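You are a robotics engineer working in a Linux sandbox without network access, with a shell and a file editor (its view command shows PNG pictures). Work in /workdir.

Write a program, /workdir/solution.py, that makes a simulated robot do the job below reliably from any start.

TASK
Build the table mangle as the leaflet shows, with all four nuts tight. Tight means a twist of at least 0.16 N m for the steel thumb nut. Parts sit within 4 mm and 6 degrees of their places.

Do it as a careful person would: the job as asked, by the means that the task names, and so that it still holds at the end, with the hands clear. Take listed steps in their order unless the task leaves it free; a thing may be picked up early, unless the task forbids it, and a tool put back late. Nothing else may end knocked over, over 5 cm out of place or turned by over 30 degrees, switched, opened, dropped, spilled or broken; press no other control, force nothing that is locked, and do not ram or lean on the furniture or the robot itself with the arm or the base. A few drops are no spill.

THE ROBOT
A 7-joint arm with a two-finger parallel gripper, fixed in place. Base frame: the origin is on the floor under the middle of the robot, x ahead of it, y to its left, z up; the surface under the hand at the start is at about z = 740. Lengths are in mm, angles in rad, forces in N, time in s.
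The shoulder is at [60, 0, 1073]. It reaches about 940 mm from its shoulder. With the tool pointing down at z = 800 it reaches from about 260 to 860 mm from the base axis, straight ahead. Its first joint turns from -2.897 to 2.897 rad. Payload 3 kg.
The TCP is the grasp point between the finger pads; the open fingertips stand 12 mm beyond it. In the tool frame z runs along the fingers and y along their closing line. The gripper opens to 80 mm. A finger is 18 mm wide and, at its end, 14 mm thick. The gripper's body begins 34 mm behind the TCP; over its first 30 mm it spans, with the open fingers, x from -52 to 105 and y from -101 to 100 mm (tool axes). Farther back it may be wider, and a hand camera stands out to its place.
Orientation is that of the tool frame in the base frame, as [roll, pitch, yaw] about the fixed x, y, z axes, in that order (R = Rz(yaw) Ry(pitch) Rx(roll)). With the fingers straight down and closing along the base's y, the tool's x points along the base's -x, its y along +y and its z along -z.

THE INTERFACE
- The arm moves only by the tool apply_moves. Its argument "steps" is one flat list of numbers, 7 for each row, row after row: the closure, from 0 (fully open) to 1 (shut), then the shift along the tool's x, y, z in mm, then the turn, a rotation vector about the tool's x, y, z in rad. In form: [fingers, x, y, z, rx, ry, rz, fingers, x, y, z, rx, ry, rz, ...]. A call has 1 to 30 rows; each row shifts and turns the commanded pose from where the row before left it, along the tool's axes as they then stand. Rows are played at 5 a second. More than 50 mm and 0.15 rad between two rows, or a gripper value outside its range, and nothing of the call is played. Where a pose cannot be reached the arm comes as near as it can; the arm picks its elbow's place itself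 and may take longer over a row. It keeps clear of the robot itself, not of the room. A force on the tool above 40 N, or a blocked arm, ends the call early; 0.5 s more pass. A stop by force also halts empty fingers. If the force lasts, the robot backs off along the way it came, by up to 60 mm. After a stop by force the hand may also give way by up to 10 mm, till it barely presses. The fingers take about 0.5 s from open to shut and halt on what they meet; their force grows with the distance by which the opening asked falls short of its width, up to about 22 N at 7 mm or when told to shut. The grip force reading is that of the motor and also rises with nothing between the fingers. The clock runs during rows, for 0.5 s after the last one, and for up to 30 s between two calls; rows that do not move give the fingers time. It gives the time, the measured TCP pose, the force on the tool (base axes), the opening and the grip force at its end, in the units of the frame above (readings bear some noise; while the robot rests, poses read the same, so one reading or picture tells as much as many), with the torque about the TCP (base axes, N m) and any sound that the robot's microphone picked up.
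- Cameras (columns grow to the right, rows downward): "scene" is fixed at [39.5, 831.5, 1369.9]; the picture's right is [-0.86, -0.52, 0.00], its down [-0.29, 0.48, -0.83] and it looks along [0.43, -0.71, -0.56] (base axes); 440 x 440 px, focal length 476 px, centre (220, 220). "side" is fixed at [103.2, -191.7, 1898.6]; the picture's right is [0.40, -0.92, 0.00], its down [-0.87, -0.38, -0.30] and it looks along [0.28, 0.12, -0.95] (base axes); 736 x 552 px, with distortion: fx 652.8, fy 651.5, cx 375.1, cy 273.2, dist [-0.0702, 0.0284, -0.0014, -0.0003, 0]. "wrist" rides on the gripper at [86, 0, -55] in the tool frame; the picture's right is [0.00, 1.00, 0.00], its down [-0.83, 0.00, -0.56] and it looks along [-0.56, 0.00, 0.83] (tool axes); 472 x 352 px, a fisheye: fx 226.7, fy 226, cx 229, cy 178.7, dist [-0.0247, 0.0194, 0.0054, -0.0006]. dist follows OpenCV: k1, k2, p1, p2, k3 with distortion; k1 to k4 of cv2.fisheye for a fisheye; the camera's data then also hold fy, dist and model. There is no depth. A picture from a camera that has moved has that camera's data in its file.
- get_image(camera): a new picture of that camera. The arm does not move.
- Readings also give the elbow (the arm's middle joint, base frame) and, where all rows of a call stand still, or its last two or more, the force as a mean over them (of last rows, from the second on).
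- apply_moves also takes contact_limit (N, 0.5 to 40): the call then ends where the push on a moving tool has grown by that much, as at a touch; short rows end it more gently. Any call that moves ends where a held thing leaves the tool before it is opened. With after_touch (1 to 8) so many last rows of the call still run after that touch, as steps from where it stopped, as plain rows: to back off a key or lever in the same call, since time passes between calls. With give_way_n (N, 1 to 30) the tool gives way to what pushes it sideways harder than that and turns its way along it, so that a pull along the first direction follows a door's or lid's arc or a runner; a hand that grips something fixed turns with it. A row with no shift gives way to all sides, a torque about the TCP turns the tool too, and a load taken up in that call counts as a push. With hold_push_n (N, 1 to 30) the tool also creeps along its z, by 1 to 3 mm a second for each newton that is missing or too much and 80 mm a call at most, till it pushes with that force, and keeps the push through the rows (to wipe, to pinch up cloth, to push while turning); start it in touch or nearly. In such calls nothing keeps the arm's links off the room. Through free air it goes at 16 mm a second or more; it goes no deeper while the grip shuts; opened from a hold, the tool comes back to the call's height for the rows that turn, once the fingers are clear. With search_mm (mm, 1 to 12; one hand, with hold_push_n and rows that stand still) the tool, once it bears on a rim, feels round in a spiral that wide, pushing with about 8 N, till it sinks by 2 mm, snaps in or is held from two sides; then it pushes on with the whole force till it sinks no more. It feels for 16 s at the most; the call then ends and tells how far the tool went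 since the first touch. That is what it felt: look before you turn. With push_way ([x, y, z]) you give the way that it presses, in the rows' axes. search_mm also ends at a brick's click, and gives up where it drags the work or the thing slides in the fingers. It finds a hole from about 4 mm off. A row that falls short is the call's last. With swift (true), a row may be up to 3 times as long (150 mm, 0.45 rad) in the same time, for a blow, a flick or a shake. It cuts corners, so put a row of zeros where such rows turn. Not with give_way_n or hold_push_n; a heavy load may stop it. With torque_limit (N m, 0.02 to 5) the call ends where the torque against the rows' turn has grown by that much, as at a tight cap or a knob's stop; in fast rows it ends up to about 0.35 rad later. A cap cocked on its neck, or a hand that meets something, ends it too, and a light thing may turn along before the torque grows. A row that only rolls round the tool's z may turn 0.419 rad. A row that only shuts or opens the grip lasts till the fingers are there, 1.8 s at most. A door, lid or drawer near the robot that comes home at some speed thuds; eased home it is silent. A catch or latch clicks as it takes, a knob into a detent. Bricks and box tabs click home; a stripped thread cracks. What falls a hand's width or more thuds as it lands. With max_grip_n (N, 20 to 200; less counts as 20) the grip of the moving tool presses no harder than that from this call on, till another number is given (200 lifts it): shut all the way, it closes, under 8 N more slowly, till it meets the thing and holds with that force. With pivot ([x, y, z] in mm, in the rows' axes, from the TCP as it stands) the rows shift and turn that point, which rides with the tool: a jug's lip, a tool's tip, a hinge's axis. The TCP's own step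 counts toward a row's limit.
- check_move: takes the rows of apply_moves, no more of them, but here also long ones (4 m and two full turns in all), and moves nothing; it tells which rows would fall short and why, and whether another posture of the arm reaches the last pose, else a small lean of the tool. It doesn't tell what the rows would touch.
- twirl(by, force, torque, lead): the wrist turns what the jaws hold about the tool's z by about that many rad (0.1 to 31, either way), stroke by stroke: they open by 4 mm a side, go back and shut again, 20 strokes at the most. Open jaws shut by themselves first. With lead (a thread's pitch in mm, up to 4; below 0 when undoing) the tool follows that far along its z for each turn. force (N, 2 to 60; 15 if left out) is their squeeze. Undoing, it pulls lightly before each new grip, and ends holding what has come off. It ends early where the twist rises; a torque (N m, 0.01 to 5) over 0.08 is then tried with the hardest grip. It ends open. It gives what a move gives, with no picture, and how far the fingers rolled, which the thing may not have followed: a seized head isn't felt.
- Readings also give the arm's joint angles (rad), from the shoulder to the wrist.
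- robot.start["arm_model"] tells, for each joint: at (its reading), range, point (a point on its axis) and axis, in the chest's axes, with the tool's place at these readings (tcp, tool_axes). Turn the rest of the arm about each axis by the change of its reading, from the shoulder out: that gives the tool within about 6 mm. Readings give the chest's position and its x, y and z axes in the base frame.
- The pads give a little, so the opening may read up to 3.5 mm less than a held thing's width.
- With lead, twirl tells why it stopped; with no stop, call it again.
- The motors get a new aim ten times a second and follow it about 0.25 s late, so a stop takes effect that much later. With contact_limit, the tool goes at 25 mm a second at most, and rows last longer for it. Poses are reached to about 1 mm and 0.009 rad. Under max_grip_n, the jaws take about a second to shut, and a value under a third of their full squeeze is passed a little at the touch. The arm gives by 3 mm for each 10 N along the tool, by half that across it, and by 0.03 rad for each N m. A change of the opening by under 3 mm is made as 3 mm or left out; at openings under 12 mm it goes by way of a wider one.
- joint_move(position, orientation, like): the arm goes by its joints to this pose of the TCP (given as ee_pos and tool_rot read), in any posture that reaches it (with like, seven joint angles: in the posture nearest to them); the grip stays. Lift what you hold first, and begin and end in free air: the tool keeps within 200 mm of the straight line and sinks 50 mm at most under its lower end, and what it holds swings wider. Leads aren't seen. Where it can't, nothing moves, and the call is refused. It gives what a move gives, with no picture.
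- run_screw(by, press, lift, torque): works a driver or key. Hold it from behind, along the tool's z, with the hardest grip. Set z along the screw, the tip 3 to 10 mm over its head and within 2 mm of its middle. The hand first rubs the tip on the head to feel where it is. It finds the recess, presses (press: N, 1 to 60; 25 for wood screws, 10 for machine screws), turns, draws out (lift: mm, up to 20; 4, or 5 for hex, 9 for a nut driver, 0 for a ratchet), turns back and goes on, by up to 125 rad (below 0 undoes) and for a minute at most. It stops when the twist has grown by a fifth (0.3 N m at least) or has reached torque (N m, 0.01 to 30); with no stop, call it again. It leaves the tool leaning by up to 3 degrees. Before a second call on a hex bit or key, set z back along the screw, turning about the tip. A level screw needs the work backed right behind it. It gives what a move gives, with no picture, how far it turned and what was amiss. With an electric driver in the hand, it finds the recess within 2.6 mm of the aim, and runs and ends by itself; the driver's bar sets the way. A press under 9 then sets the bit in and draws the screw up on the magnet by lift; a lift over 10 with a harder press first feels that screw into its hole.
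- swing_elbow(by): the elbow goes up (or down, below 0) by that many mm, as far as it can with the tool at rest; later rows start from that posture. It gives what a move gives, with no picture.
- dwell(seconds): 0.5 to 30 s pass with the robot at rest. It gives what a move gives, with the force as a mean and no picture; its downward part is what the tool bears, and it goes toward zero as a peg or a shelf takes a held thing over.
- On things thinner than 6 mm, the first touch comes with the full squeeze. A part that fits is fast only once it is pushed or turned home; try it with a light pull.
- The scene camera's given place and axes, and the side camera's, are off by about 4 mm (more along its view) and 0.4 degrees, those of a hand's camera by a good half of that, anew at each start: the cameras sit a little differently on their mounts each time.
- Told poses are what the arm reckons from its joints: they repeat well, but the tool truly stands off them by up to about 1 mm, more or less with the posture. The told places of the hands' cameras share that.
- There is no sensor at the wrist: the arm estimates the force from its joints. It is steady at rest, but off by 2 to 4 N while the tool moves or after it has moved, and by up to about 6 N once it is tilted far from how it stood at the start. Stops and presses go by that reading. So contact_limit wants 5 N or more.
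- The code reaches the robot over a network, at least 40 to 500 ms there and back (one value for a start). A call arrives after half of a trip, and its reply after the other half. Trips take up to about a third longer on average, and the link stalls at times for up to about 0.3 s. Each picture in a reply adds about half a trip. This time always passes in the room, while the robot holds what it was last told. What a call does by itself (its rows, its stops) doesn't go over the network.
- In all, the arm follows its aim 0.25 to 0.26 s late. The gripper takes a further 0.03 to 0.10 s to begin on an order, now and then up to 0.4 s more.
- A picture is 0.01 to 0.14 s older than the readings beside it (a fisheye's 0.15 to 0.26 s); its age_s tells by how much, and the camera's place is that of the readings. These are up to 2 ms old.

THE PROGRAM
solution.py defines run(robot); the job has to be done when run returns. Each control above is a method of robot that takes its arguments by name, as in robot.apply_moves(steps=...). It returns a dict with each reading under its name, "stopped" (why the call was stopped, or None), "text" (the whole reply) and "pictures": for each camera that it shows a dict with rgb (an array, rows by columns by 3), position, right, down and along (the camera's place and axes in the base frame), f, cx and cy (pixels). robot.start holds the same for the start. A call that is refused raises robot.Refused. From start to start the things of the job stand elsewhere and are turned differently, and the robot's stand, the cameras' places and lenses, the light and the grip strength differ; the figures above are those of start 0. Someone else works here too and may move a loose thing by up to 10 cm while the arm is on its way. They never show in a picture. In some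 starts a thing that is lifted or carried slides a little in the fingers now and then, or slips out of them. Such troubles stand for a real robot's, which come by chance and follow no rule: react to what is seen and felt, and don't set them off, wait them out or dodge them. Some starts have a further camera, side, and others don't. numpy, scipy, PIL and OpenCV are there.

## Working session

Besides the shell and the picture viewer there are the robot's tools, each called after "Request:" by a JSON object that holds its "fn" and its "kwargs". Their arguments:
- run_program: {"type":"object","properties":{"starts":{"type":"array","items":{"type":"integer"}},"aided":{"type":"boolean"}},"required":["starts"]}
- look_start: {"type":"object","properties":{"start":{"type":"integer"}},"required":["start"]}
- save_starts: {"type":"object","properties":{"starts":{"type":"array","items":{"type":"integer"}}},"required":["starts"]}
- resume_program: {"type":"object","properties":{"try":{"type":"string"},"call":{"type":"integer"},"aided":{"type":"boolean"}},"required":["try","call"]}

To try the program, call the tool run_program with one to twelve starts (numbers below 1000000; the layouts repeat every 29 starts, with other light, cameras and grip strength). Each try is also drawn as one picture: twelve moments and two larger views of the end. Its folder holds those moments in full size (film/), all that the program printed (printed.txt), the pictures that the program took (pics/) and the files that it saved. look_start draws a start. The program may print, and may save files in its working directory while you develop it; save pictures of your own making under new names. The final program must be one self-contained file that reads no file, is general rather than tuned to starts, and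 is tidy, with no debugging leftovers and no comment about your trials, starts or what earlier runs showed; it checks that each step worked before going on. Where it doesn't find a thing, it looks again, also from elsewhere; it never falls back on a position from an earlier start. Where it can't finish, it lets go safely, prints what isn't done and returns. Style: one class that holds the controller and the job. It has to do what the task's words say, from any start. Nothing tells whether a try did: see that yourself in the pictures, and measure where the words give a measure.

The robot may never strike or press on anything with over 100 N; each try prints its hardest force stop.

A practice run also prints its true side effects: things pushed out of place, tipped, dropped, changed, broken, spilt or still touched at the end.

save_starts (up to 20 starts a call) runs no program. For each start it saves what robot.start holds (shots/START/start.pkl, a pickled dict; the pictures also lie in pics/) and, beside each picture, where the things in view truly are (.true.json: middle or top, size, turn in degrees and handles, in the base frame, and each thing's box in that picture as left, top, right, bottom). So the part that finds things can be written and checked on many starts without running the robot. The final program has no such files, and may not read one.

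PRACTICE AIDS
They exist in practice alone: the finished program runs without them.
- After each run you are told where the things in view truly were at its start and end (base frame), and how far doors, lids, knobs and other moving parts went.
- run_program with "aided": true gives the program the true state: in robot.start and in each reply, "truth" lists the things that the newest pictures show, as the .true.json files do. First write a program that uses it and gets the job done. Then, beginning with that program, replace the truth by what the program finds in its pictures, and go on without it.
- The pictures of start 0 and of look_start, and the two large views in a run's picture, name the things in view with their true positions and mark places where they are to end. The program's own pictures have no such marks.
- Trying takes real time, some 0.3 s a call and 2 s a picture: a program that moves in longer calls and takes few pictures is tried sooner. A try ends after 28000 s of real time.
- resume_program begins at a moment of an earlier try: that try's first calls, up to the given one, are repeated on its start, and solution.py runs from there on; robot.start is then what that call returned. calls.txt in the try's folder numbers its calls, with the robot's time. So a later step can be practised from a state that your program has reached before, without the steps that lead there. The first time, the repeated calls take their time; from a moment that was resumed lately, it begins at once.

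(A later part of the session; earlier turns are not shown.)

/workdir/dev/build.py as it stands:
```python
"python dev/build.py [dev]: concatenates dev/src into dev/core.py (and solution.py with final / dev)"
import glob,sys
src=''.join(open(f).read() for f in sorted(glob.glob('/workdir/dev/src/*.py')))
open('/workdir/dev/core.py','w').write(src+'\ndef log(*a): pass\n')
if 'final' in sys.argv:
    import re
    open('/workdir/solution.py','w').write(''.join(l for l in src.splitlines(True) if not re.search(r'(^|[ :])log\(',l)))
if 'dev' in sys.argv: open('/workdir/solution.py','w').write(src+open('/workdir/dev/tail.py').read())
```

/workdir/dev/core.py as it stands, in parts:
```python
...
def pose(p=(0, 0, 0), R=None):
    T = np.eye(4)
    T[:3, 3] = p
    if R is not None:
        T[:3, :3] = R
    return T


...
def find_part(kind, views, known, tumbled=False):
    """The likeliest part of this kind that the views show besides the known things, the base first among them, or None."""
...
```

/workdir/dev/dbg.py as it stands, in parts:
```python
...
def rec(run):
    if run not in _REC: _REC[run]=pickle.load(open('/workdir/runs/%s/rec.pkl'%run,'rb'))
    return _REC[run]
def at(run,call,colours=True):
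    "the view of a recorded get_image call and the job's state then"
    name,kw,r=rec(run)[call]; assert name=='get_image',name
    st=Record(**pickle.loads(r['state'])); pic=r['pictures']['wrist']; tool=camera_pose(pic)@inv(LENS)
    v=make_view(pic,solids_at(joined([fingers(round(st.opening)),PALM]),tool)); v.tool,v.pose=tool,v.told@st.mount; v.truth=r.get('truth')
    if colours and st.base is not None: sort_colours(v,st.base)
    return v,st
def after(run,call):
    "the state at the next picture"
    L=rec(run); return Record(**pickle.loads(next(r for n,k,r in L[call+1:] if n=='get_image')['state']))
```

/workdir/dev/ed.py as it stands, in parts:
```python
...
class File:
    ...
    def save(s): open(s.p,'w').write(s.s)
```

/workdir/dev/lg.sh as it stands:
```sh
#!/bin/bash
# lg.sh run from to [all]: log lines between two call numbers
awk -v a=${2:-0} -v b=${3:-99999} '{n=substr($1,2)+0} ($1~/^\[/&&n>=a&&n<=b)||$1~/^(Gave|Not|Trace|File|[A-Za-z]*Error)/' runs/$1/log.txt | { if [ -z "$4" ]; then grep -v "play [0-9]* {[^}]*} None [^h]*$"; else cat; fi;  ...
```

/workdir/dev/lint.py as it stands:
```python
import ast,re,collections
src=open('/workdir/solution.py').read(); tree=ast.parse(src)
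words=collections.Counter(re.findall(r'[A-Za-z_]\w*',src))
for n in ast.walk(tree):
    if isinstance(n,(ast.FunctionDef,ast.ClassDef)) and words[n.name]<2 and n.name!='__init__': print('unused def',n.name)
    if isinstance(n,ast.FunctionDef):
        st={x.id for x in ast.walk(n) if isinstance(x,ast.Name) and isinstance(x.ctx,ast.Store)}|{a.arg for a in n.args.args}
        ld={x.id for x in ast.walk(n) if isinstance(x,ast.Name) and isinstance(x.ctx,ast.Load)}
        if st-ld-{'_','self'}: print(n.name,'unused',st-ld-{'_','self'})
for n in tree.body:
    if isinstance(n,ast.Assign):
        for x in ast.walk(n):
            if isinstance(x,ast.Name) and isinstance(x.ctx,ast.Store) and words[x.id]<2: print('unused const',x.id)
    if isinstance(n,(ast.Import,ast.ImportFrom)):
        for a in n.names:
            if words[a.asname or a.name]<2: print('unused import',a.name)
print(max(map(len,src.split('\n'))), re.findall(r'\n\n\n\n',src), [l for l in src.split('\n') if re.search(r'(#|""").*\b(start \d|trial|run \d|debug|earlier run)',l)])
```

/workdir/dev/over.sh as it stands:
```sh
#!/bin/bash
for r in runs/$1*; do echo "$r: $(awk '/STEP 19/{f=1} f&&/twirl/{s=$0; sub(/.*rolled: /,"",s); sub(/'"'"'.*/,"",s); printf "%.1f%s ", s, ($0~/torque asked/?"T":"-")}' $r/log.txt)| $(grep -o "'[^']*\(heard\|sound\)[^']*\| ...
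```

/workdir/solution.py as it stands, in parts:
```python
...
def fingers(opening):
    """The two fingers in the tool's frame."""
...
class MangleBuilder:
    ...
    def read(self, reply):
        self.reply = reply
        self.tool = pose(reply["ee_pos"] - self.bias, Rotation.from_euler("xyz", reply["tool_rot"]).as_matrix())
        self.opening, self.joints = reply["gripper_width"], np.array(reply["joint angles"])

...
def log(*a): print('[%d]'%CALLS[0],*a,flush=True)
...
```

```bash
cd /workdir; md5sum solution.py; diff -r dev/src dev/bak/src046 | head -90; grep -c "" solution.py; grep -n "found drip\|found.*pan" runs/033_start463/log.txt | head -3
```

```text
08253b50c3458c53e917adf8978ae655  solution.py
diff -r dev/src/d_detect.py dev/bak/src046/d_detect.py
126,132d125
< def may_pass_for(kind, colour):
<     """Whether some of a thing of this kind, or its shadow, may show in this colour."""
<     if kind == "base" or (kind, colour) == ("rack", "steel"):
<         return False
<     return kind in ("leaflet", "crank roller") or colour in (SHAPES[kind].colour, "steel", "cream", "black", "wood", "yellow")
< 
< 
142c135,137
<         blank = blank | view.shades[key] & (may_pass_for(thing.kind, colour) | ~shown)
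---
>         alike = thing.kind in ("leaflet", "crank roller") or thing.kind != "base" and colour in (
>             SHAPES[thing.kind].colour, "steel", "cream", "black", "wood", "yellow")
>         blank = blank | view.shades[key] & (alike | ~shown)
264,267c259,260
<             ways = [rot(Z * turn) @ T[:3, :3] for turn in (0, np.pi)[:1 + (kind == "crank roller")]]
<             if tumbled and shape.form == "collar":  # its outline hardly tells its slant, and it may lie level on something
<                 ways.append(rot(Z * heading(T @ inv(rest))) @ rest[:3, :3])
<             fits += [refine(kind, pose(T[:3, 3], R), views, known, tumbled) for R in ways]
---
>             fits += [refine(kind, pose(T[:3, 3], rot(Z * turn) @ T[:3, :3]), views, known, tumbled)
>                      for turn in (0, np.pi)[:1 + (kind == "crank roller")]]
diff -r dev/src/f_grips.py dev/bak/src046/f_grips.py
7c7
< LEANS = (0, 7, -7, 15, -15, 27, -27, 37, -37, 46, -46, 60, -60)
---
> LEANS = (0, 15, -15, 27, -27, 37, -37, 46, -46, 60, -60)
diff -r dev/src/g_job.py dev/bak/src046/g_job.py
243,244c243,244
<     def survey(self, enough, fallen=None):
<         """Looks the table over, from up to three sides, till enough has been found."""
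---
>     def survey(self, kinds, enough):
>         """Looks the table over, from up to three sides, till `enough` holds for what is missing of each kind."""
246c246
<             if enough():
---
>             if all(enough(kind) for kind in kinds):
251c251
<             self.take_stock(views, fallen)
---
>             self.take_stock(views)
254c254
<         self.survey(lambda: not any(map(self.missing, SHAPES)))
---
>         self.survey(SHAPES, lambda kind: not self.missing(kind))
434c434
<             self.survey(lambda: any(thing.kind == kind for thing in self.loose), kind)
---
>             self.survey([kind], lambda kind: any(thing.kind == kind for thing in self.loose))
631,633c631
<                 images = [evidence(view, shape.colour, self.fixed[:-1]) for view in views]
<                 match = outline_match(shape, best.pose[None], views, images)[0][0]
<                 found = best.pose if best.score > max(0.45, 0.48 - 0.25 * match) else None
---
>                 found = best.pose if best.score > 0.45 else None
1947
316:[431] found drip pan 1.01 False [ 420.4 -181.1  749. ] [0. 0. 1.]
```

```bash
cd /workdir; python dev/build.py dev; cp -r dev/src dev/bak/src048
```

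```text
(no output)
```

Request:
{"fn": "resume_program", "kwargs": {"try": "046_start495", "call": 99}}

```text
start 495: the program ran to its end; ended at 2710 s after 728 calls; force stops 0; side effects: none; picture: runs/048_start495/film.png
truly, at the start (base frame, mm): black bearing middle [715.0, 325.0, 752.0], turned -113.0 degrees; black bearing middle [397.0, 429.0, 752.0], turned 148.0 degrees; cream bearing middle [751.0, 73.0, 760.0], turned 34.0 degrees; cream bearing middle [503.0, 386.0, 760.0], turned 113.0 degrees; pressure pad middle [591.0, 307.0, 747.0], turned 41.0 degrees; pressure pad middle [780.0, 417.0, 747.0], turned -120.0 degrees; brass bridge middle [461.0, 581.0, 745.0], turned 6.0 degrees; brass bridge middle [467.0, 504.0, 745.0], turned -102.0 degrees; red buffer middle [569.0, 468.0, 749.0], turned 173.0 degrees; red buffer middle [398.0, 560.0, 749.0], turned 22.0 degrees; red buffer middle [381.0, 307.0, 749.0], turned 23.0 degrees; red buffer middle [516.0, 256.0, 749.0], turned 162.0 degrees; crank roller middle [606.0, -226.0, 784.0], turned -90.0 degrees; plain roller middle [584.0, -336.0, 784.0], turned -90.0 degrees; drip pan middle [435.0, 187.0, 749.0], turned -73.0 degrees; feed board middle [406.0, -34.0, 747.0], turned 100.0 degrees
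truly, at the end (base frame, mm): black bearing middle [594.0, -60.0, 792.0], turned -90.0 degrees; black bearing middle [594.0, 161.0, 792.0], turned 90.0 degrees; cream bearing middle [595.0, -60.0, 825.0], turned 90.0 degrees; cream bearing middle [594.0, 160.0, 825.0], turned 90.0 degrees; pressure pad middle [593.0, 160.0, 852.0], turned -90.0 degrees; pressure pad middle [594.0, -59.0, 852.0], turned -90.0 degrees; brass bridge middle [594.0, 161.0, 882.0], turned -90.0 degrees; brass bridge middle [594.0, -60.0, 882.0], turned -90.0 degrees; red buffer middle [568.0, 161.0, 868.0], turned 110.0 degrees; red buffer middle [620.0, 160.0, 868.0], turned -66.0 degrees; red buffer middle [568.0, -59.0, 868.0], turned -40.0 degrees; red buffer middle [620.0, -60.0, 868.0], turned 86.0 degrees; crank roller middle [594.0, 27.0, 798.0], turned 180.0 degrees; plain roller middle [595.0, 50.0, 838.0], turned 0.0 degrees; drip pan middle [594.0, 49.0, 761.0], turned -90.0 degrees; feed board middle [538.0, 49.0, 809.0], turned 90.0 degrees
calls | 728 | real 2198 cpu 215 | Done: all parts are on their seats and the four nuts are tight.
```

```bash
cd /workdir; dev/over.sh 048; dev/lg.sh 048_start495 0 9999 | grep -n "found thumb\|CLEAR\|LAY\|TAKE thumb\|STEP 1[6-9]\|SETBACK\|nut height" | head -50
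```

```text
runs/048_start495: 8.4T 4.0T 17.6- 15.7- 8.5T 15.0- 15.5T | 
      1       [273] 8 pressure pad stopped in row 17: the held thing left the tool; the command
      1       [537] 18 thumb nut the thumb nut cannot be taken up
      1       [549] 18 thumb nut the thumb nut is not where it was
24:[57] found thumb nut 1.26 False [712.4 -100.9 748. ] [0. 0. 1.]
25:[57] found thumb nut 1.15 False [402.9 -298.4 748. ] [0. 0. 1.]
26:[57] found thumb nut 0.99 False [473.5 -345.3 748. ] [0. 0. 1.]
27:[57] found thumb nut 0.82 False [516.3 -330.1 752.9] [0. -1. -0.]
29:[57] CLEAR thumb nut 104 True
30:[57] CLEAR thumb nut 0 False
39:[81] CLEAR thumb nut 0 False
48:[105] CLEAR thumb nut 0 False
62:[136] CLEAR thumb nut 0 False
74:[164] CLEAR thumb nut 0 False
83:[188] CLEAR thumb nut 0 False
92:[211] CLEAR thumb nut 0 False
104:[238] CLEAR thumb nut 0 False
113:[260] CLEAR thumb nut 0 False
118:[273] SETBACK row 17: the held thing left the tool
120:[281] CLEAR thumb nut 0 False
129:[303] CLEAR thumb nut 0 False
138:[325] CLEAR thumb nut 0 False
147:[350] CLEAR thumb nut 0 False
156:[374] CLEAR thumb nut 0 False
166:[398] CLEAR thumb nut 0 False
175:[422] CLEAR thumb nut 0 False
184:[447] CLEAR thumb nut 0 False
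185:[447] TAKE thumb nut [-192.4 -348. 7.8] w 25.7 40 lean 0 cost 0.0
194:[466] nut height 1.583821149610003
196:[471] STEP 16 thumb nut clock 1247.0
197:[471] CLEAR thumb nut 0 False
198:[471] TAKE thumb nut [-121.9 -395.1 7.9] w 25.7 40 lean 0 cost 0.0
207:[490] nut height 5.21659468435098
209:[495] STEP 17 thumb nut clock 1448.8
210:[495] CLEAR thumb nut 0 False
211:[495] TAKE thumb nut [117.4 -151. 7.9] w 25.7 40 lean 7 cost 3.6
213:[509] LAY thumb nut [150. -160. 7.8] [0. 0. 1.]
214:[513] TAKE thumb nut [150. -160. 7.8] w 25.7 40 lean 0 cost 0.0
223:[532] nut height 3.219025122080666
225:[537] STEP 18 thumb nut clock 1752.3
226:[537] CLEAR thumb nut 0 False
227:[537] SETBACK the thumb nut cannot be taken up
228:[544] found thumb nut 1.08 True [563.9 -200. 761.5] [0. -0. -1.]
229:[544] CLEAR thumb nut 17 True
230:[544] TAKE thumb nut [-31.3 -250. 21.4] w 25.7 40 lean 27 cost 7.5
232:[549] SETBACK the thumb nut is not where it was
234:[563] found thumb nut 1.17 True [566.6 -196. 752.8] [0. -0. -1.]
235:[563] CLEAR thumb nut 0 False
236:[563] TAKE thumb nut [-28.6 -245.9 12.6] w 25.7 40 lean 0 cost 5.4
238:[576] LAY thumb nut [-70. -200. 7.8] [0. 0. -1.]
239:[581] TAKE thumb nut [-70. -200. 7.8] w 25.7 40 lean 27 cost 7.3
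241:[595] LAY thumb nut [-190. -320. 14.5] [0.9 -0.3 -0.3]
242:[608] found thumb nut 0.84 False [406.5 -265.6 752.9] [0. -1. -0.]
243:[608] TAKE thumb nut [-188.7 -315.2 12.7] w 25.7 40 lean 60 cost 9.5
```

View /workdir/runs/048_start495/film.png

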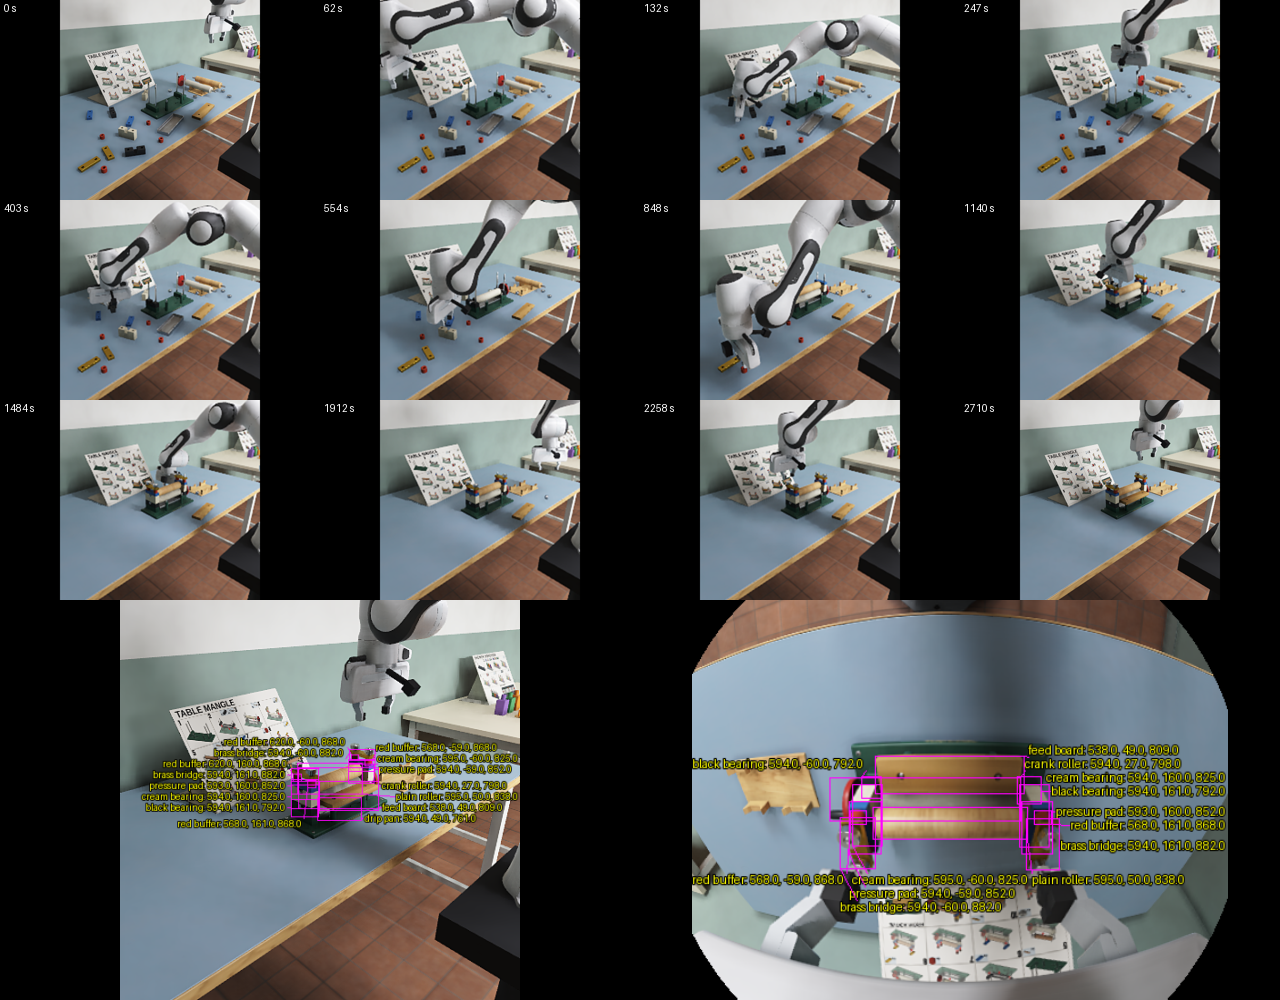

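```bash
cd /workdir; dev/lg.sh 048_start495 440 9999 | grep "twirl\|STEP\|seat\|nut height" | cut -c1-220; dev/over.sh 047; dev/over.sh 039 | grep runs | head -12
```

```text
[447] seat 0.86 first 0.86 rest 0.42 n76 [0.2 -0.2 -0.3] 0.6 deg match 0.7
[447] STEP 15 thumb nut clock 1049.7
[464] twirl None [568.6 160.5 907.1] 37.8 ['fingers rolled: 17.279']
[465] twirl None [568.6 159.6 902.9] 37.8 ['fingers rolled: 18.675']
[466] twirl the twist at the wrist rose to the torque asked for [567.8 159.1 902.3] 37.8 ['fingers rolled: 1.641']
[466] nut height 1.583821149610003
[471] seat 0.78 first 0.78 rest 0.66 n59 [0.4 0. 1. ] 0.5 deg match 0.4
[471] STEP 16 thumb nut clock 1247.0
[488] twirl None [620.7 160.4 908. ] 39.0 ['fingers rolled: 17.279']
[489] twirl None [620.7 159.7 905.6] 39.7 ['fingers rolled: 18.85']
[490] twirl the twist at the wrist rose to the torque asked for [620.7 159.7 905.8] 37.7 ['fingers rolled: 3.578']
[490] nut height 5.21659468435098
[495] seat 0.73 first 0.73 rest 0.67 n51 [0.2 0.2 1.4] 0.3 deg match 0.0
[495] STEP 17 thumb nut clock 1448.8
[529] twirl None [569.3 -60.3 907.1] 38.8 ['fingers rolled: 17.628']
[530] twirl None [568.9 -60.7 902.6] 37.8 ['fingers rolled: 18.85']
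[531] twirl None [568.7 -61.4 903.1] 37.8 ['fingers rolled: 15.708']
[532] twirl the twist at the wrist rose to the torque asked for [569.1 -60.8 903.7] 39.4 ['fingers rolled: 4.032']
[532] nut height 3.219025122080666
[537] seat 0.72 first 0.72 rest 0.54 n60 [0. -0.6 1.2] 0.2 deg match 0.4
[537] STEP 18 thumb nut clock 1752.3
[655] twirl None [620.9 -60.2 906.9] 37.8 ['fingers rolled: 17.628']
[656] twirl None [620.9 -60.2 903.9] 37.8 ['fingers rolled: 18.85']
[657] twirl the twist at the wrist rose to the torque asked for [620.8 -60.4 904.4] 37.7 ['fingers rolled: 3.578']
[657] nut height 3.4976702856164366
[662] seat 0.69 first 0.69 rest 0.40 n48 [0.2 0.2 0.5] 0.1 deg match 0.8
[662] STEP 19 feed board clock 2184.4
[668] twirl the twist at the wrist rose to the torque asked for [568.5 160.1 902.1] 37.4 ['fingers rolled: 8.378']
[675] twirl the twist at the wrist rose to the torque asked for [620.3 160.2 902. ] 40.0 ['fingers rolled: 3.979']
[682] twirl None [569. -59.9 903.9] 39.7 ['fingers rolled: 17.628']
[683] twirl None [568.9 -59.8 905.1] 38.6 ['fingers rolled: 15.708']
[684] twirl the twist at the wrist rose to the torque asked for [568.7 -59.8 904.3] 38.7 ['fingers rolled: 8.517']
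[691] twirl None [621.2 -59.9 903.6] 37.7 ['fingers rolled: 15.027']
[692] twirl the twist at the wrist rose to the torque asked for [619.9 -60.7 904.8] 38.7 ['fingers rolled: 15.481']
[725] seat 0.93 first 0.93 rest 0.58 n207 [-0.4 -0.5 0.3] 1.9 deg match 0.8
runs/047_start487: 1.8T 2.2T 3.5T 1.1T | 
runs/047_start495: |       1 heard: thud 
      1       [241] 5 cream bearing the cream bearing is not on its seat
      1       [253] 5 cream bearing the cream bearing is not where it was
      8       [358] 5 cream bearing no cream bearing was found
runs/039_start464: 0.9T 0.7T 0.9T 0.0T | 
runs/039_start465: 3.2T 4.8T 0.8T 3.3T | 
runs/039_start466: 2.0T 3.1T 0.9T 2.8T | 
runs/039_start468: 0.0T 0.0T 0.9T 0.9T | 
runs/039_start469: 2.9T 1.8T 0.7T 2.5T | 
runs/039_start470: 3.2T 0.7T 0.0T 0.9T | 
runs/039_start471: 3.2T 1.1T 3.1T 3.4T | 
runs/039_start472: 2.5T 14.1- 15.7- 5.0T 2.4T 11.8T | 
runs/039_start474: 0.9T 0.0T 0.0T 3.4T | 
runs/039_start479: 0.7T 0.7T 0.0T 3.6T | 
runs/039_start484: 0.7T 0.0T 2.5T 3.2T | 
runs/039_start492: 4.2T 3.7T 0.0T 2.7T | 
```

```bash
cd /workdir; cat > dev/t89.py <<'E'
from dbg import *
run='048_start495'; L=rec(run); idx=[i for i in range(30,58) if L[i][0]=='get_image'][-8:]
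V=[at(run,c)[0] for c in idx]; st=after(run,57)
known=st.fixed+[t for t in st.loose if not (t.kind=='thumb nut' and abs(t.pose[2,2])<.5)]
new=core.may_pass_for
for name,f in (('new',new),('old',lambda k,c: k=='rack' or new(k,c))):
    core.may_pass_for=f; r=find_part('thumb nut',V,known); print(name,r and (r.merit,r.score,r.count,r.pose[:3,3]))
E
python dev/t89.py; grep -n "def persist" -A 14 dev/src/g_job.py
```

```text
new (np.float64(0.8150886010683833), np.float64(0.5699536320983084), np.float64(74.66519953558296), array([ 516.34, -330.13,  752.94]))
old (np.float64(0.8284976390745116), np.float64(0.5699527814902301), np.float64(75.5856360028353), array([ 516.48, -330.1 ,  752.95]))
731:    def persist(self, action, *details):
732-        """Does an action, and after a setback tries it again, several times."""
733-        for attempt in range(10):
734-            try:
735-                if attempt:
736-                    self.recover()
737-                return action(*details)
738-            except (Setback, self.robot.Refused) as setback:
739-                log('SETBACK', setback)
740-                trouble = setback
741-        raise Setback(trouble)
742-
743-    def run(self):
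744-        try:
745-            self.persist(self.locate_base)
```

```bash
cd /workdir; cat > /tmp/e3.py <<'E'
import sys; sys.path.insert(0,'/workdir/dev'); from ed import File
f=File('g_job')
f.rep('''                log('SETBACK', setback)
                trouble = setback
''','''                log('SETBACK', setback)
                print(f"Setback: {setback}.")
                trouble = setback
''')
f.rep('''        if self.held:
            self.lost.append((self.held.kind, self.tool[:3, 3]))
''','''        if self.held:
            print(f"The {self.held.kind} slipped out of the fingers.")
            self.lost.append((self.held.kind, self.tool[:3, 3]))
''')
f.save()
E
python /tmp/e3.py; python dev/build.py final; python dev/lint.py; python -c "import ast;ast.parse(open('solution.py').read())"; grep -n "log(\|open(\|pickle" solution.py; cp solution.py dev/bak/final049.py; cp -r dev/src dev/bak/src049; md5sum solution.py; wc -l solution.py
```

```text
135 [] []
535:    r, g, b = np.moveaxis(np.log(rgb + 6), -1, 0)
c532725e3965ba4528390fc0aa3c6355  solution.py
1894 solution.py
```

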